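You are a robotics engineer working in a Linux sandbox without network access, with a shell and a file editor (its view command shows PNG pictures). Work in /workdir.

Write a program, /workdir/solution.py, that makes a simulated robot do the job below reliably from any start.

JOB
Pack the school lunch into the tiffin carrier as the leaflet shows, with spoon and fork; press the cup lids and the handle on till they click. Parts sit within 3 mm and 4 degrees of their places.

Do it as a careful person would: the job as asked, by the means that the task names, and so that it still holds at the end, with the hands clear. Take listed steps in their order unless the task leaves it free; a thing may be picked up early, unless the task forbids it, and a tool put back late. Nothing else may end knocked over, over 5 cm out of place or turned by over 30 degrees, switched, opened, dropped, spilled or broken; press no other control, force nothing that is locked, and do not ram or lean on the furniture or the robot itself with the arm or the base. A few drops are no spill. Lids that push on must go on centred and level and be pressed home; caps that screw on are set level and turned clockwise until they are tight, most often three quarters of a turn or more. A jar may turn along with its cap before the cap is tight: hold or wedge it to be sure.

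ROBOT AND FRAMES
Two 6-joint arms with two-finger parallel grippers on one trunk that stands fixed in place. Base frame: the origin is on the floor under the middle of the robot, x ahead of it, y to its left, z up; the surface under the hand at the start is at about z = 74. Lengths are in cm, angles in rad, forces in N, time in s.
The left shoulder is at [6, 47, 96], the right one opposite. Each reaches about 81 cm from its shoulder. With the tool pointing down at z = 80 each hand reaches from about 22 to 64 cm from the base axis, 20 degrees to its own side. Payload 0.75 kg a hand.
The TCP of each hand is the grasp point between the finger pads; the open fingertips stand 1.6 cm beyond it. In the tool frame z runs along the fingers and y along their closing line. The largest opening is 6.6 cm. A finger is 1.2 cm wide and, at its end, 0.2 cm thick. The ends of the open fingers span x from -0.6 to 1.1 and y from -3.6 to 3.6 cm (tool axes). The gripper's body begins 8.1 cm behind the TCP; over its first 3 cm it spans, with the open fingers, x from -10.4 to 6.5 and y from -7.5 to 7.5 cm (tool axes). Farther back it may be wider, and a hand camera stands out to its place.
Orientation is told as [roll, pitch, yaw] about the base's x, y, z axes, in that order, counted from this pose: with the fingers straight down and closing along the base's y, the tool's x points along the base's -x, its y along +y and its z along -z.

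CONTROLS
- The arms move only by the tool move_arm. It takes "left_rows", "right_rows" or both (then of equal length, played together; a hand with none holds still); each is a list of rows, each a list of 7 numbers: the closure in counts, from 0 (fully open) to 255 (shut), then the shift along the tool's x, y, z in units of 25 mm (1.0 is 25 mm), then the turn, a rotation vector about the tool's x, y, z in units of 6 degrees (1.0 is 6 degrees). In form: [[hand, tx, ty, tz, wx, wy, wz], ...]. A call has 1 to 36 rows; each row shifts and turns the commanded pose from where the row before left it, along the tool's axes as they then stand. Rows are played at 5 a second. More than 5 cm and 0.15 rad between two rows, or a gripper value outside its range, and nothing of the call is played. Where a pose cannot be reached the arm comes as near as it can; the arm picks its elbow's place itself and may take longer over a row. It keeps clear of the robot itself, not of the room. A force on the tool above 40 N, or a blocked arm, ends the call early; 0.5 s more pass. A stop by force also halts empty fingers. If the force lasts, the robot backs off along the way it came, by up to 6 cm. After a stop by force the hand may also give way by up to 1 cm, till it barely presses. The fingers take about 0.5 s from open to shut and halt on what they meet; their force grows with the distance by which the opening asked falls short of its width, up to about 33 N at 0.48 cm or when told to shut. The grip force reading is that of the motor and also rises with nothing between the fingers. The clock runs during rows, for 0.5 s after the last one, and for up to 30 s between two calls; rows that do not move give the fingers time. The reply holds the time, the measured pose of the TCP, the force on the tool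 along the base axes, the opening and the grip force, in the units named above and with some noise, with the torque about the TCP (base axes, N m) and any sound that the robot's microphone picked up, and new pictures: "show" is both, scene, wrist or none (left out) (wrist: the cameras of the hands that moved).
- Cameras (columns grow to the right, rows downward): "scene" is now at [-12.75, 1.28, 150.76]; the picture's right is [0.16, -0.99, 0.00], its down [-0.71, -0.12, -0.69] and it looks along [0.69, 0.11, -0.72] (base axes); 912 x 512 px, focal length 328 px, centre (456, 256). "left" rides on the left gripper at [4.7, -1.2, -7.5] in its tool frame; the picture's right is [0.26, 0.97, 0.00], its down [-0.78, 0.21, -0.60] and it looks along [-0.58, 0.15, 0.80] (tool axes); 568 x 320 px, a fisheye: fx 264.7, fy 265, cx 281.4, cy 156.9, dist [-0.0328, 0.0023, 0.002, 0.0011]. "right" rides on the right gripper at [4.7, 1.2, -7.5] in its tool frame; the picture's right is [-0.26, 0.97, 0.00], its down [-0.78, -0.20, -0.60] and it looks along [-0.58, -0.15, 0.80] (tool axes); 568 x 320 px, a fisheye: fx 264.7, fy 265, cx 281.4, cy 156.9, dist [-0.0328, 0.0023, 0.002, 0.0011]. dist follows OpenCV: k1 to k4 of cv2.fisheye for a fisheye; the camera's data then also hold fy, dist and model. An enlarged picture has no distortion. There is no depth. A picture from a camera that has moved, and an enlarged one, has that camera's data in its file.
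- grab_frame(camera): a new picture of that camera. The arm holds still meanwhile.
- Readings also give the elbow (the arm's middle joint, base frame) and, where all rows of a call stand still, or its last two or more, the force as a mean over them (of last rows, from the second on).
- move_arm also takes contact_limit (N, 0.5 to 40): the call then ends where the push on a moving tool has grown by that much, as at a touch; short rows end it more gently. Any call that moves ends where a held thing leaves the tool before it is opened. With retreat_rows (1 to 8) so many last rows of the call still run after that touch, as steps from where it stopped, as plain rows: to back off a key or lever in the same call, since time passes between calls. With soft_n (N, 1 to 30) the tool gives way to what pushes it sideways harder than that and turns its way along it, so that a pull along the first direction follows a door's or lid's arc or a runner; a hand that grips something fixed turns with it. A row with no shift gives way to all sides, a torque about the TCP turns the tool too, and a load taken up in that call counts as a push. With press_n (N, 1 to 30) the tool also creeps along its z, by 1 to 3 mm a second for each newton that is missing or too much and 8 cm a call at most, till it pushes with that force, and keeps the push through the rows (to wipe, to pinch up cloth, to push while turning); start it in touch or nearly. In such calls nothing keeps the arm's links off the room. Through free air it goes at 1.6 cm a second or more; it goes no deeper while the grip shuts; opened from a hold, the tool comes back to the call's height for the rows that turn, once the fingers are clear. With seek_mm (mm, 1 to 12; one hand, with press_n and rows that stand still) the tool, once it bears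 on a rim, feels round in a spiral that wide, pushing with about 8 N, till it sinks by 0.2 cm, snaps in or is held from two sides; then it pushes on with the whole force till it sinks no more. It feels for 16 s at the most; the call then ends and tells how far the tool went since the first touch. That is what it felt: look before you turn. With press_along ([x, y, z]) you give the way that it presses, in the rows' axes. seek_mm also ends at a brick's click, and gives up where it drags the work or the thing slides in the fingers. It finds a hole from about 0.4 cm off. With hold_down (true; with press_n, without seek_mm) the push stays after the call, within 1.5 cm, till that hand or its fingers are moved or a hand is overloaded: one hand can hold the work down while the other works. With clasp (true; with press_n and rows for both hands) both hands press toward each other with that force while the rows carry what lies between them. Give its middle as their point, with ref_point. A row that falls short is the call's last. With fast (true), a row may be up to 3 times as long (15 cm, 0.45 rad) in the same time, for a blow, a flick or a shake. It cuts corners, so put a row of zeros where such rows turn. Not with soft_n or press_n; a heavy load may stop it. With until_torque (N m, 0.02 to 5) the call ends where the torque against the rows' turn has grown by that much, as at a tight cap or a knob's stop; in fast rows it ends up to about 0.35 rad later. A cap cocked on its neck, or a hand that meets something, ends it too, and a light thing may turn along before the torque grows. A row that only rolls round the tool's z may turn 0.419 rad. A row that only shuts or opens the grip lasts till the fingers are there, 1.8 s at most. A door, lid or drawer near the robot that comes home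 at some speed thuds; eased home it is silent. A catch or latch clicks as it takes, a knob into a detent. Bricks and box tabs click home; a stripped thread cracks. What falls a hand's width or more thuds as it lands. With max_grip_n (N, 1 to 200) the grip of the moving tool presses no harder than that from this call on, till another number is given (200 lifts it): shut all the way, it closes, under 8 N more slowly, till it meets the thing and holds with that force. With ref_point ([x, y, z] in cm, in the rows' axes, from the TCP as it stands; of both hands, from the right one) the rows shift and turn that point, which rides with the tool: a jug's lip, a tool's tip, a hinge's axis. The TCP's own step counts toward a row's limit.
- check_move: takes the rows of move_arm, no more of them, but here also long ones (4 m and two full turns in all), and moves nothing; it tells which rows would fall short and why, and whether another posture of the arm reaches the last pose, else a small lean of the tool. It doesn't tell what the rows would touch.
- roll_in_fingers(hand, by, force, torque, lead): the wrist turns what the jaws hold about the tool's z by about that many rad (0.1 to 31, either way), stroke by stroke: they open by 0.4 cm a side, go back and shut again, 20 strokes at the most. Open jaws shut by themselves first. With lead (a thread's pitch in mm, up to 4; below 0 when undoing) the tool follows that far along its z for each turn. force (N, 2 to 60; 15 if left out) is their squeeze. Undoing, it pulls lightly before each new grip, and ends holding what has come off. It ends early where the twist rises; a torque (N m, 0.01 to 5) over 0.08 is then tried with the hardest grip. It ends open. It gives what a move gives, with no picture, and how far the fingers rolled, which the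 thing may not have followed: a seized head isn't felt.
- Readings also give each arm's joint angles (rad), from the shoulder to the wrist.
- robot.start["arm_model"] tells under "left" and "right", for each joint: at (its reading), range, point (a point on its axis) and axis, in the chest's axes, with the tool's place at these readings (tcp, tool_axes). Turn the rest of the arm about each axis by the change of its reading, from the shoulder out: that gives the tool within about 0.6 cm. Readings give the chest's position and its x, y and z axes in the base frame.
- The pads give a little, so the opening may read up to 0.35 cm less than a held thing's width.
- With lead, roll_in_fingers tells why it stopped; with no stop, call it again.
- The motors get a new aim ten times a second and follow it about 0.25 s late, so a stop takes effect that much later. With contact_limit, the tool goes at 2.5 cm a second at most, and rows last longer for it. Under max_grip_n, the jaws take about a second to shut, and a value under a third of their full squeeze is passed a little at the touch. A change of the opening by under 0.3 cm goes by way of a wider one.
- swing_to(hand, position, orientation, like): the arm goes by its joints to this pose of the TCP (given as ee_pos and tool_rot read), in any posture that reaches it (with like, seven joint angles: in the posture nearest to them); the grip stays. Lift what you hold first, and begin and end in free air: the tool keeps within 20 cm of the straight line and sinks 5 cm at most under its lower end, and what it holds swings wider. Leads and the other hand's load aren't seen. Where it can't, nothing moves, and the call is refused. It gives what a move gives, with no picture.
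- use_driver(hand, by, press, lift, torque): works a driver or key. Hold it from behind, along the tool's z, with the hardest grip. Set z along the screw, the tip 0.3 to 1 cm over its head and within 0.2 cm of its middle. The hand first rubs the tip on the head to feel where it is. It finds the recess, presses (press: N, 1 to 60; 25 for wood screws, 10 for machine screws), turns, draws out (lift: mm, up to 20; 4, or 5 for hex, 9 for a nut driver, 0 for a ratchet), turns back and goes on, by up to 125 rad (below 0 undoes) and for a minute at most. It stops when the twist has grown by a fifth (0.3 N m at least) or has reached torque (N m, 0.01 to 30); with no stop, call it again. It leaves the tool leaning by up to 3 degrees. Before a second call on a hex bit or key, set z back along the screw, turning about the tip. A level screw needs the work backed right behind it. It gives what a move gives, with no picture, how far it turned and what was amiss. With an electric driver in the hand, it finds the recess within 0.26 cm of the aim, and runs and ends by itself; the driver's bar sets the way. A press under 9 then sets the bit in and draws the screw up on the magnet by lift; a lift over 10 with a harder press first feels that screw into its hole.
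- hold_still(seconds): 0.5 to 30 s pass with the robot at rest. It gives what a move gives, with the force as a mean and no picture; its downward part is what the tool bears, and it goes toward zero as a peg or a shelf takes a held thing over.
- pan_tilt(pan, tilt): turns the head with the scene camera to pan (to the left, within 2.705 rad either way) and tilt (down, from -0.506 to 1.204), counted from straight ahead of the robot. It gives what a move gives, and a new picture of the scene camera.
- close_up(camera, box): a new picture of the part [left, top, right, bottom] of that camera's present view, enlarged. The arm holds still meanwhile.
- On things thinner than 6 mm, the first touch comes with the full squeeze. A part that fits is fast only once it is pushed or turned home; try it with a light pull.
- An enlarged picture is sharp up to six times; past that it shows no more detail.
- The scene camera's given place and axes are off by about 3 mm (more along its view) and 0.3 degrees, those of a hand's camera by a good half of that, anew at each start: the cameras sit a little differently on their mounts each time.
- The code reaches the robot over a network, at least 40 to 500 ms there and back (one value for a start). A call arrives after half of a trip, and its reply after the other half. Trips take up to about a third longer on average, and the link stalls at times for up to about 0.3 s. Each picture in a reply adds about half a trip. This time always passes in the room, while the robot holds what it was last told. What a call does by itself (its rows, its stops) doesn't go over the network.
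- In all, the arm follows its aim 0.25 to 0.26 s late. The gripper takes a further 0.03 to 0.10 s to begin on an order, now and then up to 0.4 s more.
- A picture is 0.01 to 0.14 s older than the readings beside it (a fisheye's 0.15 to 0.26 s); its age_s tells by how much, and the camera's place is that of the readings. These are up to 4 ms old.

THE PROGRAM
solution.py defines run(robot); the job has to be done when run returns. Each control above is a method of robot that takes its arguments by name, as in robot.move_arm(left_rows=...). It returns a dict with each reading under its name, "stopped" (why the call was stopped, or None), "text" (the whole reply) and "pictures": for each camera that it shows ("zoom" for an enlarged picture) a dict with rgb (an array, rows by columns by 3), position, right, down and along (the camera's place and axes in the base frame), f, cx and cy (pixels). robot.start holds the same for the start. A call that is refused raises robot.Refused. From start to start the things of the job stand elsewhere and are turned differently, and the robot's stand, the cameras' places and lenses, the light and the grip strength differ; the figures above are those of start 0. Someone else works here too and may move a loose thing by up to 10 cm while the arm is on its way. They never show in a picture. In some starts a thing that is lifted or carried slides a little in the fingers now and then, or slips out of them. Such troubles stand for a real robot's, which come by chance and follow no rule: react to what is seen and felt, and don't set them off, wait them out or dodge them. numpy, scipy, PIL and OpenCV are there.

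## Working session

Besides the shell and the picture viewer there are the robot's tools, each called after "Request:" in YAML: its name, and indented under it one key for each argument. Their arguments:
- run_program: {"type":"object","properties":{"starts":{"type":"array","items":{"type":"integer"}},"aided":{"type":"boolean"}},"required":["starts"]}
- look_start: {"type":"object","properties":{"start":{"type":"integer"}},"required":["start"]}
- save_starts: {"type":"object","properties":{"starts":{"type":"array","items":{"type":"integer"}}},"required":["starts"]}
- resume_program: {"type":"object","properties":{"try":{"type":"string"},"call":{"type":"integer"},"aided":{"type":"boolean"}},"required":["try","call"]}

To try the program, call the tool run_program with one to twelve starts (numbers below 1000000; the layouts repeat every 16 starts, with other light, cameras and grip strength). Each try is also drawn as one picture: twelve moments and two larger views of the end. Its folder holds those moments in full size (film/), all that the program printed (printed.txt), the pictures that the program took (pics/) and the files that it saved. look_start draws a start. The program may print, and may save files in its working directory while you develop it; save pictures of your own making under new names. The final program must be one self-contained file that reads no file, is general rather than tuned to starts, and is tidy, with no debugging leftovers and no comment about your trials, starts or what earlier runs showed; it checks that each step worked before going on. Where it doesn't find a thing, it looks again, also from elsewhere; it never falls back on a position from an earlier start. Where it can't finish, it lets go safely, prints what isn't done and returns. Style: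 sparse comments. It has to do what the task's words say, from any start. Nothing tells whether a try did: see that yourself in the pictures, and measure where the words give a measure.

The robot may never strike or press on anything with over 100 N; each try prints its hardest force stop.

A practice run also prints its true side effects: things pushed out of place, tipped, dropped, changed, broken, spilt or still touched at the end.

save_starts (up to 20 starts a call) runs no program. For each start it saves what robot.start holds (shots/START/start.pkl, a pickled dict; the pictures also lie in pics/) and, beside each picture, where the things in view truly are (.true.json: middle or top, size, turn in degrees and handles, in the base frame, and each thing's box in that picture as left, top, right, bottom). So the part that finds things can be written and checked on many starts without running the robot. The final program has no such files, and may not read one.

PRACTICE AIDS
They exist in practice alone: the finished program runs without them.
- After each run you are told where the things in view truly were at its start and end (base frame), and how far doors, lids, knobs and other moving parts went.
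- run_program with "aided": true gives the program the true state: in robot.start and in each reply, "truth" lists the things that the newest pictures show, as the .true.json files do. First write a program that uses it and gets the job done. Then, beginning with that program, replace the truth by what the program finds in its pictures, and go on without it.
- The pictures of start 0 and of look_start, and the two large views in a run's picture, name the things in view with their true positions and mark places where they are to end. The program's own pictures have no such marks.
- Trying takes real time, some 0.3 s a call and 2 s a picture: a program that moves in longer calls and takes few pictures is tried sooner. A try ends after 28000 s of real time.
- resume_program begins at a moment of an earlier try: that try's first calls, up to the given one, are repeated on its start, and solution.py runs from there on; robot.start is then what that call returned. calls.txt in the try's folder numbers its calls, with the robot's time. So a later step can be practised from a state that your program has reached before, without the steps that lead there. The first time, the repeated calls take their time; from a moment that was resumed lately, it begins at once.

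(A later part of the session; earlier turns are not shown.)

```bash
cd /workdir && cat src/d_vision.py src/e_find.py
```

```text
# ---------------------------------------------------------------- vision

TABLE_COLOUR = np.array([165, 152, 128]) / 255
BEARINGS = 8


class Camera:
    """A camera with the shift and turn by which its given place is off."""

    def __init__(self, spread, gain=None):
        self.spread, self.gain = np.array(spread), gain
        self.errors = np.zeros(6)

    def camera(self, given, errors):
        return given @ twist(errors)


class View:
    """A picture, the camera that took it, and the solids, placed from that camera, that may hide things in it."""

    def __init__(self, picture, owner, state, blockers=()):
        self.owner, self.state, self.blockers = owner, state, list(blockers)
        self.f, self.centre = picture["f"], np.array([picture["cx"], picture["cy"]])
        self.size = np.array(picture["rgb"].shape[1::-1])
        self.update()
        rgb = picture["rgb"].astype(np.float32) / 255
        if owner.gain is None:
            owner.gain = (TABLE_COLOUR / self.table_colour(rgb)).astype(np.float32)
        rgb = cv2.GaussianBlur(rgb * owner.gain, (0, 0), 0.7)
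        self.hsv = cv2.cvtColor(rgb, cv2.COLOR_RGB2HSV)
        self.lab = cv2.cvtColor(np.clip(rgb * 0.85, 0, 1), cv2.COLOR_RGB2Lab)
        self.maps = {}

    def update(self):
        self.pose = self.owner.camera(self.state, self.owner.errors)
        self.eye = self.pose[:3, 3]

    def table_colour(self, rgb):
        grid = np.stack(np.meshgrid(np.arange(30, 66.0), np.arange(-15, 58.0), TABLE), -1).reshape(-1, 3)
        grid = grid[self.sees(grid)]
        return np.median(self.pick(rgb, self.project(grid)), axis=0)

    def depth(self, points):
        return (points - self.eye) @ self.pose[:3, 2]

    def project(self, points):
        local = (points - self.eye) @ self.pose[:3, :3]
        return self.centre + self.f * local[..., :2] / np.maximum(local[..., 2:], 0.1)

    def onto(self, pixels, z):
        rays = np.column_stack([(np.atleast_2d(pixels) - self.centre) / self.f, np.ones(len(np.atleast_2d(pixels)))])
        rays = rays @ self.pose[:3, :3].T
        return self.eye + rays * ((z - self.eye[2]) / np.minimum(rays[:, 2:], -1e-3))

    def pick(self, image, pixels):
        at = np.clip(np.rint(pixels).astype(int), 0, self.size - 1)
        return image[at[..., 1], at[..., 0]]

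    def sees(self, points, things=(), own=None):
        pixels = self.project(points)
        seen = (self.depth(points) > 2) & (pixels > 3).all(1) & (pixels < self.size - 4).all(1)
        solids = [(solid, self.pose @ pose, 0.1) for solid, pose in self.blockers]
        for thing in things:
            rays, to = unit(points - self.eye), thing.pose[:3, 3] + thing.pose[:3, 2] * thing.shape.height / 2 - self.eye
            if (np.linalg.norm(np.cross(rays, to), axis=1) < np.hypot(thing.shape.radius, thing.shape.height / 2)).any():
                solids.append((thing.shape.solid, thing.pose, -0.04 if thing is own or thing.packed else 0.05))
        for solid, pose, grown in solids:
            if seen.any():
                back = inv(pose)
                seen[seen] = ~solid.hides(apply(back, points[seen]), apply(back, self.eye), grown)
        return seen

    def outline(self, thing, things=()):
        """The edges of a thing that should show: point, direction, outward side and tone, in its own frame."""
        shape = thing.shape
        rays = unit(shape.skins[:, :3] - apply(inv(thing.pose), self.eye))
        rim = np.abs((rays * shape.skins[:, 3:6]).sum(1)) < 0.04
        skin = shape.skins[rim]
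        marks = np.vstack([shape.edges, np.hstack([skin[:, :3], unit(np.cross(skin[:, 3:6], rays[rim])), skin[:, 3:]])])
        return marks[self.sees(apply(thing.pose, marks[:, :3]), {thing, *things}, thing)]

    def normals(self, pose, marks):
        points = apply(pose, marks[:, :3])
        pixels = self.project(points)
        along = unit(self.project(points + 0.01 * marks[:, 3:6] @ pose[:3, :3].T) - pixels)
        across = along[:, ::-1] * [1, -1]
        out = self.project(points + 0.01 * marks[:, 6:9] @ pose[:3, :3].T) - pixels
        return points, pixels, across * np.where((across * out).sum(1, keepdims=True) < 0, -1, 1)

    def peaks(self, pixels, across, tones, reach):
        """Edges that cross the normal through each pixel: their offsets and strengths (0 to 1)."""
        offsets = np.arange(-reach - 1.5, reach + 1.6, 0.5)
        track = pixels[:, None] + across[:, None] * offsets[:, None]
        aside = across[:, None, ::-1] * [1, -1]
        rows = [cv2.remap(self.lab, (track + k * aside).astype(np.float32), None, cv2.INTER_LINEAR,
                          borderMode=cv2.BORDER_REPLICATE) for k in (-1.5, 0, 1.5)]
        mean = sum(rows) / 3
        slope = (mean[:, :-4] - mean[:, 4:]) / 2
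        power = np.where(tones.any(1)[:, None], (slope * tones[:, None]).sum(2), np.linalg.norm(slope, axis=2))
        a, b, c = power[:, :-2], power[:, 1:-1], power[:, 2:]
        skew = np.linalg.norm(rows[0] - rows[2], axis=2)[:, 3:-3] / 3
        clear = np.maximum(b - skew - 0.3, 0) * (b > a) * (b >= c)
        return offsets[3:-3] + np.clip(0.25 * (a - c) / np.minimum(a - 2 * b + c, -1e-6), -0.5, 0.5), clear / (clear + 1.5)

    def edge_maps(self, slack):
        """For each bearing of an edge's normal, how much more edge there is near a pixel than round about."""
        slack = int(np.clip(round(slack), 1, 12))
        if slack not in self.maps:
            dx, dy = (cv2.Sobel(self.lab, cv2.CV_32F, i, 1 - i) / 8 for i in (1, 0))
            xx, xy, yy = (cv2.GaussianBlur((a * b).sum(2), (0, 0), 1.2) for a, b in ((dx, dx), (dx, dy), (dy, dy)))
            maps = []
            for angle in np.arange(BEARINGS) * np.pi / BEARINGS:
                across = np.cos(angle) ** 2 * xx + np.sin(2 * angle) * xy + np.sin(angle) ** 2 * yy
                clear = np.maximum(np.sqrt(np.abs(across)) - 1.6 * np.sqrt(np.abs(xx + yy - across)) - 0.1, 0)
                near = cv2.dilate(clear / (clear + 1), cv2.getStructuringElement(cv2.MORPH_ELLIPSE, (slack | 1,) * 2))
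                near = cv2.GaussianBlur(near, (0, 0), slack / 2)
                maps.append(near - 0.6 * cv2.blur(near, (6 * slack + 9,) * 2))
            self.maps[slack] = np.dstack(maps)
        return self.maps[slack]

    def match(self, pixels, across, slack):
        """The mean edge value for each set of pixels."""
        bearing = np.rint(np.arctan2(across[:, 1], across[:, 0]) / np.pi * BEARINGS).astype(int) % BEARINGS
        at = np.rint(pixels).astype(int)
        inside = ((at >= 0) & (at < self.size)).all(-1)
        at = np.clip(at, 0, self.size - 1)
        return (self.edge_maps(slack)[at[..., 1], at[..., 0], bearing] * inside).mean(-1)

    def colour(self, name):
        hue, strength, value = self.hsv.transpose(2, 0, 1)
        low, high, pale, deep, dim, bright = COLOURS[name]
        return ((hue - low) % 360 <= high - low) & (strength >= pale) & (strength <= deep) & (value >= dim) & (value <= bright)


# Ranges of hue, saturation and value, with the table's colour made the same in all pictures.
COLOURS = {"fritter": (5, 33, 0.52, 1, 0.15, 0.9), "yolk": (38, 62, 0.45, 1, 0.6, 9), "sauce": (340, 371, 0.4, 1, 0.25, 9),
           "teal": (150, 205, 0.25, 1, 0.15, 9), "black": (0, 360, 0, 0.45, 0, 0.36), "wood": (15, 37, 0.36, 0.75, 0.25, 9),
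           "stew": (38, 75, 0.12, 0.45, 0.9, 9), "noodle": (25, 60, 0.5, 1, 0.2, 9), "white": (0, 360, 0, 0.16, 0.68, 9),
           "steel": (0, 360, 0, 0.155, 0.3, 9), "bright": (0, 360, 0, 1, 0.72, 9), "table": (27, 51, 0.16, 0.36, 0.25, 0.9)}


class Loose:
    """Things that move as one in a fit, by a shift and turn about `pivot` whose likely size is `spread`."""

    def __init__(self, things, spread, pivot=None):
        self.things, self.spread = things, np.maximum(spread, 1e-5)
        self.pivot = things[0].pose if pivot is None else pivot
        self.homes = [thing.pose for thing in things]
        self.errors = np.zeros(6)
        self.support, self.count, self.doubt = 0.0, 0, self.spread

    def update(self):
        self.moved = self.pivot @ twist(self.errors) @ inv(self.pivot)
        for thing, home in zip(self.things, self.homes):
            thing.pose = self.moved @ home

    def undo(self):
        self.errors = np.zeros(6)
        self.update()


def adjust(views, groups, others=(), cameras=(), reach=0.3):
    """Moves the groups, and the cameras named, till the things' edges lie on those in the pictures."""
    unknowns = [*groups, *cameras]
    ends = np.cumsum([0] + [len(unknown.spread) for unknown in unknowns])
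    slots = {unknown: slice(a, b) for unknown, a, b in zip(unknowns, ends, ends[1:])}
    spread = np.concatenate([unknown.spread for unknown in unknowns])
    everything = {*others, *(thing for group in groups for thing in group.things)}
    widths = [*np.geomspace(max(reach, 0.05), 0.04, 3 + int(reach * 12)), 0.03, 0.03]
    for round_, width in enumerate(widths):
        if round_ in (0, len(widths) - 3):
            sights = [(view, group, thing, view.outline(thing, everything))
                      for view in views for group in groups for thing in group.things]
        levers = {view: camera_levers(view) for view in views if view.owner in cameras}
        normal = np.diag(spread ** -2.0)
        pull = -np.concatenate([unknown.errors for unknown in unknowns]) / spread ** 2
        tally = {group: np.zeros(2) for group in groups}
        for view, group, thing, marks in sights:
            if len(marks) < 4:
                continue
            points, pixels, across = view.normals(thing.pose, marks)
            depth = np.maximum(view.depth(points), 1)
            scale = view.f / depth
            blur = np.clip(width * scale, 0.8, 14)
            offsets, strength = view.peaks(pixels, across, marks[:, 9:], np.ceil(2.5 * blur.max()))
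            weights = strength * np.exp(-0.5 * (offsets / blur[:, None]) ** 2)
            total = weights.sum(1)
            target = (weights * offsets).sum(1) / (total + 1e-9)
            trust = total / (total + 0.25) / (0.3 + (0.025 * scale) ** 2 + 0.1 * blur ** 2) / 3
            tally[group] += (((strength > 0.2) & (np.abs(offsets) < np.maximum(1.1, 0.06 * scale)[:, None])).any(1).sum(), len(marks))
            slope = np.column_stack([across * scale[:, None], -((pixels - view.centre) * across).sum(1) / depth])
            slope = slope @ view.pose[:3, :3].T
            rows = np.zeros((len(marks), len(spread)))
            about = group.pivot @ shift(*group.errors[:3])
            rows[:, slots[group]] = np.hstack([slope @ about[:3, :3], np.cross(points - about[:3, 3], slope) @ about[:3, :3]])
            if view in levers:
                rows[:, slots[view.owner]] = -np.hstack([slope, np.cross(points - view.eye, slope)]) @ levers[view]
            normal += rows.T @ (rows * trust[:, None])
            pull += rows.T @ (target * trust)
        step = np.linalg.solve(normal, pull)
        for unknown in unknowns:
            unknown.errors = unknown.errors + step[slots[unknown]]
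        for item in [*groups, *views]:
            item.update()
    doubt = np.sqrt(np.diag(np.linalg.inv(normal)))
    for group in groups:
        group.count, group.doubt = tally[group][1], doubt[slots[group]]
        group.support = tally[group][0] / max(group.count, 1)


def camera_levers(view):
    """How each unknown of a camera shifts and turns it."""
    errors = view.owner.errors
    nudged = [view.owner.camera(view.state, errors + 1e-4 * unit_step) for unit_step in np.eye(len(errors))]
    turns = [T[:3, :3] @ view.pose[:3, :3].T for T in nudged]
    return np.array([[*(T[:3, 3] - view.eye), R[2, 1], R[0, 2], R[1, 0]] for T, R in zip(nudged, turns)]).T / 1e-4


def scan(views, thing, reach, step, yaws=(0,), others=()):
    """Slides and turns a thing to where its edges fit the pictures best; gives how well they do."""
    steps = np.arange(-round(reach / step), round(reach / step) + 1) * step
    moves = np.stack(np.meshgrid(steps, steps, 0), -1).reshape(-1, 3)
    home, best = thing.pose, (-1, thing.pose)
    for yaw in yaws:
        thing.pose = home @ turn(2, yaw)
        scores, count = np.zeros(len(moves)), 0
        for view in views:
            marks = view.outline(thing, others)
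            if len(marks) >= 10:
                points, _, across = view.normals(thing.pose, marks[::len(marks) // 110 + 1])
                slack = 1.2 * step * view.f / view.depth(home[:3, 3])
                scores += view.match(view.project(points + moves[:, None]), across, slack) * len(marks)
                count += len(marks)
        if count and scores.max() / (count + 10) > best[0]:
            best = scores.max() / (count + 10), shift(*moves[scores.argmax()]) @ thing.pose
    thing.pose = best[1]
    return best[0]


def aim_roughly(view, things, reach):
    """Points of the things, and where the picture shows them if its camera is turned by up to `reach`."""
    marks = [view.normals(thing.pose, view.outline(thing, things)) for thing in things]
    points, across = (np.vstack([mark[i] for mark in marks]) for i in (0, 2))
    points, across = points[::len(points) // 300 + 1], across[::len(points) // 300 + 1]
    local, best = apply(inv(view.pose), points), np.zeros(3)
    for span in (reach, reach / 5):
        steps = np.linspace(-span, span, 21)
        turns = best + np.stack(np.meshgrid(steps, steps, steps[2::4] * 0.8), -1).reshape(-1, 3)
        rays = local @ Rotation.from_rotvec(turns).as_matrix()
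        pixels = view.centre + view.f * rays[..., :2] / rays[..., 2:]
        scores = view.match(pixels, across, max(3, span * view.f / 6))
        best = turns[scores.argmax()]
    return points[::10], pixels[scores.argmax()][::10]


def calibrate_roughly(arm, views, things):
    for reach in (0.16, 0.06):
        matches = [aim_roughly(view, things, reach) for view in views]

        def misfit(errors):
            arm.errors = errors * arm.spread
            misses = []
            for view, (points, pixels) in zip(views, matches):
                view.update()
                miss = (view.project(points) - pixels).ravel() / 4
                misses.append(miss / (1 + np.mean(miss ** 2)) ** 0.4)
            return np.concatenate([errors, *misses])
        misfit(least_squares(misfit, arm.errors / arm.spread, max_nfev=30).x)


# ---------------------------------------------------------------- finding the things

AREA = 22.0, 76.0, -26.0, 70.0
COUNTS = {"frame": 1, "noodle tin": 1, "divided tin": 1, "plain tin": 1, "lid": 1, "stand": 1, "handle": 1, "egg": 2,
          "fritter": 4, "sauce cup": 1, "stew cup": 1, "cup lid": 2, "tray": 1}
# A patch of colour on a thing: its name, height and half sizes.
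PATCHES = {"fritter": ("fritter", 1.45, 1.4, 1.4), "egg": ("yolk", 1.9, 1.1, 1.1), "sauce cup": ("sauce", 2.8, 1.7, 1.7),
           "stew cup": ("stew", 2.8, 1.7, 1.7), "cup lid": ("teal", 1.2, 2.1, 2.1), "noodle tin": ("noodle", 4.5, 3.5, 3.5),
           "handle": ("black", 4.0, 3.2, 0.6), "stand": ("wood", 3.0, 2.0, 5.0), "tray": ("steel", 0.3, 9.0, 6.0)}


def resting(thing, slide=0.3):
    """A thing that stands on the table; food may also lie on the tray or lean on its rim."""
    rise, lean = (0.25, 0.04) if thing.kind in ("egg", "fritter") else (0.03, 0.002)
    return Loose([thing], [slide, slide, rise, lean * (thing.kind == "egg"), lean * (thing.kind == "egg"),
                           0.3 * slide * bool(thing.shape.turns)])


def colour_seeds(view, kind):
    name, z, length, width = PATCHES[kind]
    step = 0.2 if length < 4 else 0.4
    grid = np.stack(np.meshgrid(np.arange(*AREA[:2], step), np.arange(*AREA[2:], step), TABLE + z), -1)[:, :, 0]
    pixels = view.project(grid)
    mask, table = (np.float32(view.pick(view.colour(colour), pixels) & ((pixels > 0) & (pixels < view.size)).all(-1))
                   for colour in (name, "table"))
    n = int((max(length, width) + 3) / step)
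    x, y = np.meshgrid(*[np.arange(-n, n + 1) * step] * 2)
    yaws, fits = np.arange(0, np.pi, 0.2) if length != width else [0], []
    for yaw in yaws:
        u, v = x * np.cos(yaw) + y * np.sin(yaw), y * np.cos(yaw) - x * np.sin(yaw)
        inner, near, far = (np.hypot(u / (length + k), v / (width + k)) < 1 for k in (0, 1, 2.5))
        fits.append(cv2.filter2D(mask, -1, inner / inner.sum() - (far & ~near) / (far & ~near).sum()))
    on_table = np.minimum(cv2.GaussianBlur(table, (0, 0), (3 + width) / step) / 0.35, 1)
    best = cv2.GaussianBlur(np.max(fits, axis=0), (0, 0), 1.5) * on_table
    top = (best == cv2.dilate(best, np.ones((int(3 / step) | 1,) * 2))) & (best > 0.2)
    seeds = sorted(zip(-best[top], map(tuple, grid[top]), np.argmax(fits, axis=0)[top]))[:COUNTS[kind] + 7]
    return [flat(*point[:2], yaw=yaws[i]) for _, point, i in seeds]


def ring_seeds(view, kind):
    found = []
    for x, y in itertools.product(np.arange(AREA[0] + 7, AREA[1], 7.0), np.arange(AREA[2] + 5, AREA[3], 7.0)):
        thing = Thing("plain tin" if "tin" in kind else "lid", flat(x, y))
        found.append((scan([view], thing, 3.6, 0.4), thing.pose))
    return [pose for score, pose in sorted(found, key=lambda item: -item[0])[:9] if score > 0]


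def colour_share(views, name, points, others=(), unseen=0.5):
    hits = np.concatenate([view.pick(view.colour(name), view.project(points[view.sees(points, others)])) for view in views])
    return hits.mean() if len(hits) > 4 else unseen


def edge_share(views, thing, others, chosen):
    hits = [np.zeros(0)]
    for view in views:
        marks = view.outline(thing, others)
        marks = marks[chosen(marks)]
        if len(marks):
            offsets, strength = view.peaks(*view.normals(thing.pose, marks)[1:], marks[:, 9:], 3)
            hits.append(((strength > 0.3) & (np.abs(offsets) < 1.5)).any(1))
    return np.concatenate(hits).sum() / (sum(map(len, hits)) + 1)


def likeness(views, group, others=()):
    """How well a fitted thing's edges and colours agree with the pictures, from 0 to 1."""
    thing = group.things[0]
    others = [other for other in others if other is not thing]

    def share(name, z, length, width):
        points = np.vstack([ring(length * k, z, 16, width * k) for k in (0.45, 0.9)])
        return colour_share(views, name, apply(thing.pose, points), others)

    score = 0.5 + group.support / 2 if thing.kind == "tray" else group.support * min(1, group.count / 25)
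    length, width = thing.shape.corners.max(0)[:2] + 1
    around = apply(thing.pose, ring(length, 0, 40, width) * (1.15 if thing.kind == "tray" else 1))
    if thing.kind not in ("egg", "fritter"):
        score *= min(1, 0.3 + colour_share(views, "table", around, [thing, *others]) / 0.6)
    if thing.kind in PATCHES:
        score *= min(1, share(*PATCHES[thing.kind]) / (0.35 if thing.kind in ("stew cup", "tray") else 0.6))
    elif "tin" in thing.kind:
        score *= 1 - share(*PATCHES["noodle tin"])
    if thing.kind == "egg":
        score *= min(1, 0.3 + colour_share(views, "white", apply(thing.pose, ring(2.1, 1.9, 24, 1.7)), others) / 0.5)
    if thing.kind == "stew cup":
        wall = apply(thing.pose, np.vstack([ring(2.3, z, 24) for z in (1.0, 1.7, 2.4)]))
        score *= 1 - 0.7 * colour_share(views, "bright", wall, [thing, *others], 0)
    if thing.kind == "divided tin":
        score *= min(1, edge_share(views, thing, others, lambda marks: np.isclose(marks[:, 2], 2.6)) / 0.6)
    return score


def overlap(a, b):
    if "tray" in (a.kind, b.kind) and a.kind != b.kind or apart(a.pose, b.pose) > a.shape.radius + b.shape.radius:
        return False
    return any((one.shape.hull.distance(apply(inv(one.pose), other.dots())) < -0.35).mean() > 0.04
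               for one, other in ((a, b), (b, a))) or apart(a.pose, b.pose) < 1.5


def find(views, kind, known, count=1, least=0.42, seeds=None):
    """The best matches for a kind of thing that take no known thing's place."""
    shape, found = SHAPES[kind], []
    turn_step = min(0.3, 0.5 / shape.radius)
    yaws = np.arange(0, 2 * np.pi / shape.turns, turn_step) if shape.turns else np.zeros(1)
    if kind in ("tray", "stand", "handle"):
        yaws = np.arange(-0.25, 0.26, turn_step)
    for view in views:
        for seed in seeds or (colour_seeds if kind in PATCHES else ring_seeds)(view, kind):
            if any(apart(seed, other.pose) < 1.5 and "tray" not in (kind, other.kind) for other in known):
                continue
            thing = Thing(kind, seed)
            scan([view], thing, {"tray": 2.4, "stand": 2.4, "handle": 1.6, "noodle tin": 2.4}.get(kind, 0.8), 0.4, yaws)
            scan([view], thing, 0.45, 0.15, np.linspace(-0.6, 0.6, 5) * turn_step if shape.turns else (0,), known)
            group = resting(thing)
            adjust(views, [group], known, reach=0.15)
            thing.score = likeness(views, group, known)
            found.append(thing)
    chosen = []
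    for thing in sorted(found, key=lambda thing: -thing.score):
        if thing.score > least and not any(overlap(thing, other) for other in [*known, *chosen]):
            chosen.append(thing)
    return chosen[:count]


def clutter(view, things):
    """Dots on all that may stand on the table besides the known things: what hides it, as high as that reaches."""
    free = np.uint8(view.colour("table"))
    for thing in things:
        for piece in [thing.shape.corners] if thing.kind != "frame" else thing.shape.pieces + [ring(6, 0)]:
            outline = cv2.convexHull(np.int32(view.project(apply(thing.pose, piece)) + 0.5))
            cv2.fillConvexPoly(free, outline, 1)
            cv2.polylines(free, [outline], True, 1, int(view.f / 45))
    free = cv2.morphologyEx(cv2.medianBlur(free, 3), cv2.MORPH_CLOSE, np.ones((3, 3)))
    grid = np.stack(np.meshgrid(np.arange(28, 88.0, 1.5), np.arange(-42, 84.0, 1.5), np.arange(0.2, 33, 1.5) + TABLE), -1)
    taken = np.cumprod(view.pick(free, view.project(grid)) == 0, axis=2) > 0
    return grid[taken & ~binary_erosion(taken, border_value=1)]
```

```bash
cd /workdir && cat src/f_world.py src/g_plan.py
```

```text
# ---------------------------------------------------------------- the table

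MIDDLE = np.array([47.0, 21.0, TABLE + 3])
SLOT = 3.2


class World:
    """What is known of the table, and the ways to look at it."""

    def __init__(self, link, arms):
        self.link, self.arms = link, arms
        self.head = Camera([0.35, 0.35, 0.6, 0.006, 0.006, 0.006])
        self.things, self.clutter = [], np.zeros((0, 3))
        self.whole = None

    def all(self, *kinds):
        return [thing for thing in self.things if thing.kind in kinds]

    def one(self, kind):
        return self.all(kind)[0]

    def loads(self):
        for arm in self.arms:
            if arm.load:
                arm.load.pose = arm.pose() @ arm.grip
        return [arm.load for arm in self.arms if arm.load]

    def scene_view(self, picture):
        view = View(picture, self.head, camera_pose(picture))
        view.blockers = [(solid, inv(view.pose) @ pose) for arm in self.arms for solid, pose in arm.body()]
        return view

    def turn_head(self, pan=0.3, tilt=0.8):
        self.whole = self.scene_view(self.link.call("pan_tilt", pan=pan, tilt=tilt)["pictures"]["scene"])

    def scene(self, focus=MIDDLE, zoom=2.2):
        half = self.whole.size / 2 / zoom
        middle = np.clip(self.whole.project(focus), half, self.whole.size - half)
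        corners = [int(v) for v in np.r_[middle - half, middle + half]]
        return self.scene_view(self.link.call("close_up", camera="scene", box=corners)["pictures"]["zoom"])

    def hand(self, arm, calibrated=True):
        picture = self.link.call("close_up", camera=arm.side, box=[70, 20, 500, 30])["pictures"]["zoom"]
        q, fingers = arm.read_joints(), [(arm.solid(pieces=3), inv(arm.eye()))]
        if calibrated:
            return View(picture, Camera([0.1] * 3 + [0.003] * 3, arm.gain), arm.camera(q, arm.errors), fingers)
        return View(picture, arm, q, fingers)

    def fit(self, arm, views, groups, reach=0.3):
        """Fits things to a hand's picture (the first) and others, and learns from it where that hand is."""
        before = views[0].pose
        adjust(views, groups, self.things, [views[0].owner], reach)
        arm.nudge = views[0].pose @ inv(before) @ arm.nudge
        if arm.load:
            arm.grip = inv(arm.pose()) @ arm.load.pose

    def carrier(self, slide=0.2):
        frame = self.one("frame")
        return Loose([frame, *(thing for thing in self.things if thing.packed)], [slide, slide, 0, 0, 0, 0.15 * slide])

    def standing(self, thing, slide=0.3):
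        """The thing, with all that it carries, as it may move in a fit."""
        if thing.kind == "frame":
            return self.carrier(slide)
        if thing.kind in ("spoon", "fork"):
            return Loose([thing], [0.15, 0.15, 0.05, 0.03, 0.03, 0.08])
        return resting(thing, slide)

    def survey(self, views):
        """Finds the things that are not known yet; gives the kinds that are still missing."""
        for kind, count in COUNTS.items():
            if len(self.all(kind)) < count:
                self.things += find(views, kind, self.things, count - len(self.all(kind)), 0.38)
        return [kind for kind, count in COUNTS.items() if len(self.all(kind)) < count and kind != "tray"]

    def sort_cutlery(self, views):
        stand, choices = self.one("stand"), []
        for side in (-1, 1):
            pair = [Thing(kind, stand.pose @ shift(0, way * side * SLOT, 0.6)) for kind, way in (("spoon", -1), ("fork", 1))]
            groups = [self.standing(piece) for piece in pair]
            adjust(views, groups, self.things, reach=0.5)
            choices.append((sum(group.support for group in groups), side, pair))
        self.things += max(choices)[2]

    def refresh(self, arm, views):
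        """Fits all things that stand about anew, and looks for those that are gone; gives the latter."""
        loads = self.loads()
        groups = [self.standing(thing) for thing in self.things if not thing.packed and thing not in loads]
        self.fit(arm, views, groups)
        gone = []
        for group in groups:
            thing = group.things[0]
            if group.count < 25 or likeness(views, group, self.things) < 0.33:
                group.undo()
                if group.count >= 25 and thing.kind not in ("spoon", "fork"):
                    gone.append(thing)
        return [thing for thing in gone if self.find_again(thing, views, gone)]

    def find_again(self, thing, views, gone=()):
        riders = [other for other in self.things if other.packed and thing.kind == "frame"
                  or other.kind in ("spoon", "fork") and thing.kind == "stand" and not other.packed
                  and apart(other.pose, thing.pose) < 5]
        others = [other for other in self.things if other is not thing and other not in gone and other not in riders]
        home = thing.pose
        if thing.kind == "frame" and riders:
            scan(views, thing, 12, 0.4, np.arange(-0.8, 0.81, 0.05), riders)
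            found = thing.pose
        else:
            matches = find(views, thing.kind, others, 3, 0.45)
            matches = [match for match in matches if apart(match.pose, home) < 15 or match.score > 0.7]
            if not matches:
                return False
            found = matches[0].pose
            if thing.shape.turns:
                found = flat(*found[:3, 3], yaw_of(home) + wrap(yaw_of(found) - yaw_of(home), 2 * np.pi / thing.shape.turns))
        thing.pose = found
        for rider in riders:
            rider.pose = found @ inv(home) @ rider.pose
        return apart(found, home) > 0.5


# ---------------------------------------------------------------- planning

NO = -np.inf
CRUISE = 6.5
AROUND = tuple(range(0, 360, 10))
LEVERS = np.array([55, 55, 42, 14, 21, 12])


class Grip(NamedTuple):
    """How a kind of thing is pinched: where, from which sides, with what play of the fingers and what force."""
    outs: tuple
    z: float
    depth: float
    angles: tuple
    leans: tuple
    wide: float
    loose: float
    force: float
    back: float = 3.2


def both(*angles):
    return tuple(sign * angle for angle in angles for sign in (1, -1) if angle or sign > 0)


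RIM = Grip((5.78, -5.78), 4.6, 1.0, AROUND, both(0, 15, 30, 45), 2.0, 0.8, 200)
CUP = Grip((0,), 2.65, 0.55, AROUND, both(0, 8, 13, 17, 21, 25, 40), 6.0, 0.35, 12)
GRIPS = {"noodle tin": RIM, "plain tin": RIM, "divided tin": RIM, "stew cup": CUP, "sauce cup": CUP,
         "egg": Grip((0,), 1.6, 0.55, (0, 90, 180, 270), both(0, 6, 10, 15, 25, 35, 41, 45, 50), 6.6, 0.4, 7),
         "cup lid": Grip((0,), 0.95, 0.4, AROUND, both(0, 8, 14, 20, 30, 40), 6.6, 0.4, 12),
         "fritter": Grip((0,), 1.45, 0.25, AROUND, both(0, 8, 15, 22, 30, 40), 5.2, 0.35, 7),
         "lid": Grip((0,), 2.2, 0.45, AROUND, both(0, 15, 30, 40, 50), 4.6, 1.0, 200),
         "handle": Grip((0,), 4.0, 0.8, (0, 180), both(0, 15, 30, 40), 3.4, 1.0, 200),
         "spoon": Grip((0,), 10.9, 0.7, (0, 180), both(0, 15, 30, 45, 55, 65), 4.6, 1.0, 200, 4.0),
         "fork": Grip((0,), 10.9, 0.7, (0, 180), both(0, 15, 30, 45, 55, 65), 4.0, 1.0, 200, 4.0)}


class Hold:
    """One way to pinch a thing: the tool's pose in the thing's frame, and the gap of the fingers on it."""

    def __init__(self, kind, out, lean, angle):
        self.grip = grip = GRIPS[kind]
        self.tool = (turn(2, np.radians(angle)) @ shift(0, out, grip.z) @ turn(1, np.radians(lean)) @ DOWN
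                     @ shift(-0.3, 0, grip.depth - TIP))
        self.width = 4.1 if kind == "egg" and angle % 180 == 0 else SHAPES[kind].width
        self.wide = min(grip.wide, self.width + 1.9)

    def approach(self, pose):
        """The tool's poses on the way to a thing: aloft, just before it, and on it."""
        near = pose @ self.tool @ shift(z=-self.grip.back)
        return [shift(z=max(0, TABLE + CRUISE + TIP - near[2, 3])) @ near, near, pose @ self.tool]


class Space:
    """What an arm has to keep clear of."""

    def __init__(self, world, arm, ignore=()):
        self.arm = arm
        world.loads()
        dots = [thing.dots() for thing in world.things if thing is not arm.load and thing not in ignore]
        for other in world.arms:
            if other is not arm:
                dots += [apply(pose, LIMB_DOTS if solid is LIMB else solid.corners) for solid, pose in other.body()]
        self.dots = np.vstack([world.clutter, *dots]).astype(np.float32)
        self.tall = self.dots[self.dots[:, 2] > TABLE + 8]

    def room(self, q, gap):
        """How far the arm keeps from everything, less an allowance that grows behind the fingertips."""
        arm, solid = self.arm, self.arm.solid(gap)
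        _, wrist, T = (arm.base(arm.errors) @ frame for frame in arm.chain(q + arm.errors[:6]))
        corners = apply(T, solid.corners)
        rooms = [3.0, (corners[:, 2] - TABLE - 0.02 * (TIP - solid.corners[:, 2])).min(),
                 np.maximum(corners[:, 0] - 19, corners[:, 2] - 100).min()]
        local = apply(inv(T), self.dots)
        local = local[(np.abs(local - [-2.4, 0, -10]) < [12, 11, 14.6]).all(1)]
        if len(local):
            rooms.append((solid.distance(local) - 0.02 * np.maximum(TIP - local[:, 2], 0)).min())
        if len(self.tall) and wrist[2, 3] < 114:
            rooms.append(LIMB.distance(apply(inv(wrist), self.tall)).min() - 1)
        return min(rooms)

    def load_room(self, T):
        shape = self.arm.load.shape
        pose = T @ self.arm.grip
        local = apply(inv(pose), self.dots)
        local = local[(np.abs(local - UP * shape.height / 2) < [shape.radius + 3, shape.radius + 3, shape.height / 2 + 3]).all(1)]
        return shape.hull.distance(local).min() if len(local) else 3.0

    def ease(self, stops):
        """A mark for a string of tool poses and gaps: 0 at best, NO if one is out of reach or touches."""
        joints = [self.arm.joints(T) for T, _ in stops]
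        if any(q is None for q in joints) or np.abs(np.diff(joints, axis=0)).max() > 1.0:
            return NO
        room = 1.0
        for q, (_, gap) in zip(joints, stops):
            room = min(room, self.room(q, gap))
            if room < 0.03:
                return NO
        strain = max(0.6 * max(0, 0.6 + self.arm.crook - q[2]) + max(0, 0.55 - q[4]) + 0.05 * abs(q[3]) + 0.02 * abs(q[5])
                     for q in joints)
        return 0.136 - 0.15 / (room + 0.1) - strain

    def upright(self, q):
        """Joint angles with the same wrist, at which the load leans as it does now."""
        arm = self.arm
        if not arm.load:
            return q
        wrist = arm.pose(q) @ shift(z=-arm.hand)
        up = (wrist @ arm.grip)[:3, 2]
        axis = np.cross(up, UP)
        excess = max(0, np.arccos(np.clip(up[2], -1, 1)) - 0.12)
        wrist[:3, :3] = cv2.Rodrigues(unit(axis) * excess)[0] @ wrist[:3, :3]
        return arm.joints(wrist @ shift(z=arm.hand), 0.2)

    def route(self, goal, gap):
        """A free path of joint angles to the goal, and the room at each of its points."""
        arm, random = self.arm, np.random.default_rng(0)

        def measure(q):
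            T = arm.pose(q)
            room, low = self.room(q, gap), apply(T, (0, 0, TIP))[2]
            if arm.load:
                room, low = min(room, self.load_room(T)), apply(T @ arm.grip, arm.load.shape.corners)[:, 2].min()
            return T[:3, 3], room, low

        ends = [measure(arm.goal), measure(goal)]

        def walk(a, b):
            """As much of the direct way as is free."""
            way = []
            for share in np.linspace(0, 1, int(np.abs((b - a) * LEVERS).max() / 1.3) + 2)[1:]:
                q = b if share == 1 else self.upright(a + (b - a) * share)
                if q is None or np.abs(q - (way[-1][0] if way else a)).max() > 0.3:
                    return way, False
                place, room, low = measure(q)
                near = [end for end in ends if np.linalg.norm(place - end[0]) < 12]
                if (room < min([1.4] + [end[1] - 0.25 * abs(end[1]) for end in near])
                        or low < min([TABLE + CRUISE] + [end[2] for end in near]) - 0.6):
                    return way, False
                way.append((q, room))
            return way, True

        trees = [[[arm.goal]], [[goal]]]
        corners = [arm.goal, goal] if walk(arm.goal, goal)[1] else None
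        for tries in range(400):
            if corners:
                break
            scatter = min(1, 0.3 + tries / 60) * np.array([0.25, 0.35, 0.35, 0.5, 0.35, 0.6])
            aim = self.upright(arm.goal + (goal - arm.goal) * random.random() + scatter * (random.normal(size=6) - [0, 0.6, 0, 0, 0, 0]))
            branches = []
            for tree in trees if tries % 2 else trees[::-1]:
                if aim is None or arm.joints(arm.pose(aim)) is None:
                    break
                branch = min(tree, key=lambda branch: np.linalg.norm((branch[-1] - aim) * LEVERS))
                way, whole = walk(branch[-1], aim)
                if not way:
                    break
                aim = way[-1][0] if whole else way[len(way) * 2 // 3][0]
                tree.append(branch + [aim])
                branches.append(tree[-1])
            else:
                if whole:
                    out, back = branches if tries % 2 else branches[::-1]
                    corners = out + back[-2::-1]
        if not corners:
            raise Trouble("no free way was found")
        path, at = [], 0
        while at < len(corners) - 1:
            for to in range(len(corners) - 1, at, -1):
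                way, whole = walk(corners[at], corners[to])
                if whole:
                    break
            path += way + [(corners[to], 1.0)] * (not whole)
            at = to
        return [q for q, _ in path], np.array([room for _, room in path])


class Place:
    """Where a thing is to stand, and how it gets there: from `rise` above, after sliding in from `side`."""

    def __init__(self, anchor, offset, rise=CRUISE, side=0.0, drops=(0,)):
        self.anchor, self.offset, self.rise, self.side, self.drops = anchor, offset, rise, side, drops
        self.marks = {}

    @property
    def pose(self):
        return self.anchor.pose @ self.offset if self.anchor else self.offset

    def way(self, yaw, side, drop):
        """The thing's poses on the way in."""
        over = self.pose @ shift(z=self.rise)
        poses = [over @ shift(y=side)] * bool(side) + [over, self.pose @ shift(z=drop)]
        return [pose @ turn(2, np.radians(yaw)) for pose in poses]

    def best(self, space, hold, yaws):
        """The best mark, and the yaw, side and drop that give it."""
        best = NO, None
        for drop in self.drops:
            for yaw, side in itertools.product(yaws, {self.side, -self.side}):
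                if -0.6 * drop > best[0]:
                    tools = [pose @ hold.tool for pose in self.way(yaw, side, drop)]
                    loose = hold.width + hold.grip.loose
                    stops = [(tools[-1], loose), (tools[-1] @ shift(z=-hold.grip.back), loose),
                             ((tools[-1] + tools[-2]) / 2, hold.width), *((T, hold.width) for T in tools[-2::-1])]
                    best = max(best, (space.ease(stops) - 0.6 * drop, (yaw, side, drop)), key=lambda item: item[0])
        return best


def same_yaws(kind):
    turns = SHAPES[kind].turns
    return tuple(range(0, 360, 360 // turns)) if turns else AROUND


def choose_hold(world, arm, thing, place, pose=None):
    """The best mark, and the hold that gives it, for taking a thing from `pose` to a place."""
    grip, space = GRIPS[thing.kind], Space(world, arm, [thing])
    pose = thing.pose if pose is None else pose
    best = NO, None
    for lean, out in itertools.product(grip.leans, grip.outs):
        cost = 0.007 * abs(lean)
        if -cost <= best[0]:
            break
        holds = [(angle, Hold(thing.kind, out, lean, angle)) for angle in grip.angles]
        picks = [(space.ease([(T, hold.wide) for T in hold.approach(pose)[::-1]] + [(shift(z=CRUISE) @ pose @ hold.tool, hold.width)]),
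                  angle, hold) for angle, hold in holds]
        for mark, angle, hold in sorted(picks, key=lambda pick: -pick[0]):
            if mark - cost <= best[0]:
                break
            key = arm, lean, out, angle % (360 // thing.shape.turns) if thing.shape.turns else 0
            if place and key not in place.marks:
                place.marks[key] = place.best(space, hold, same_yaws(thing.kind))[0]
            best = max(best, (mark - cost + (place.marks[key] if place else 0), hold), key=lambda item: item[0])
    return best
```

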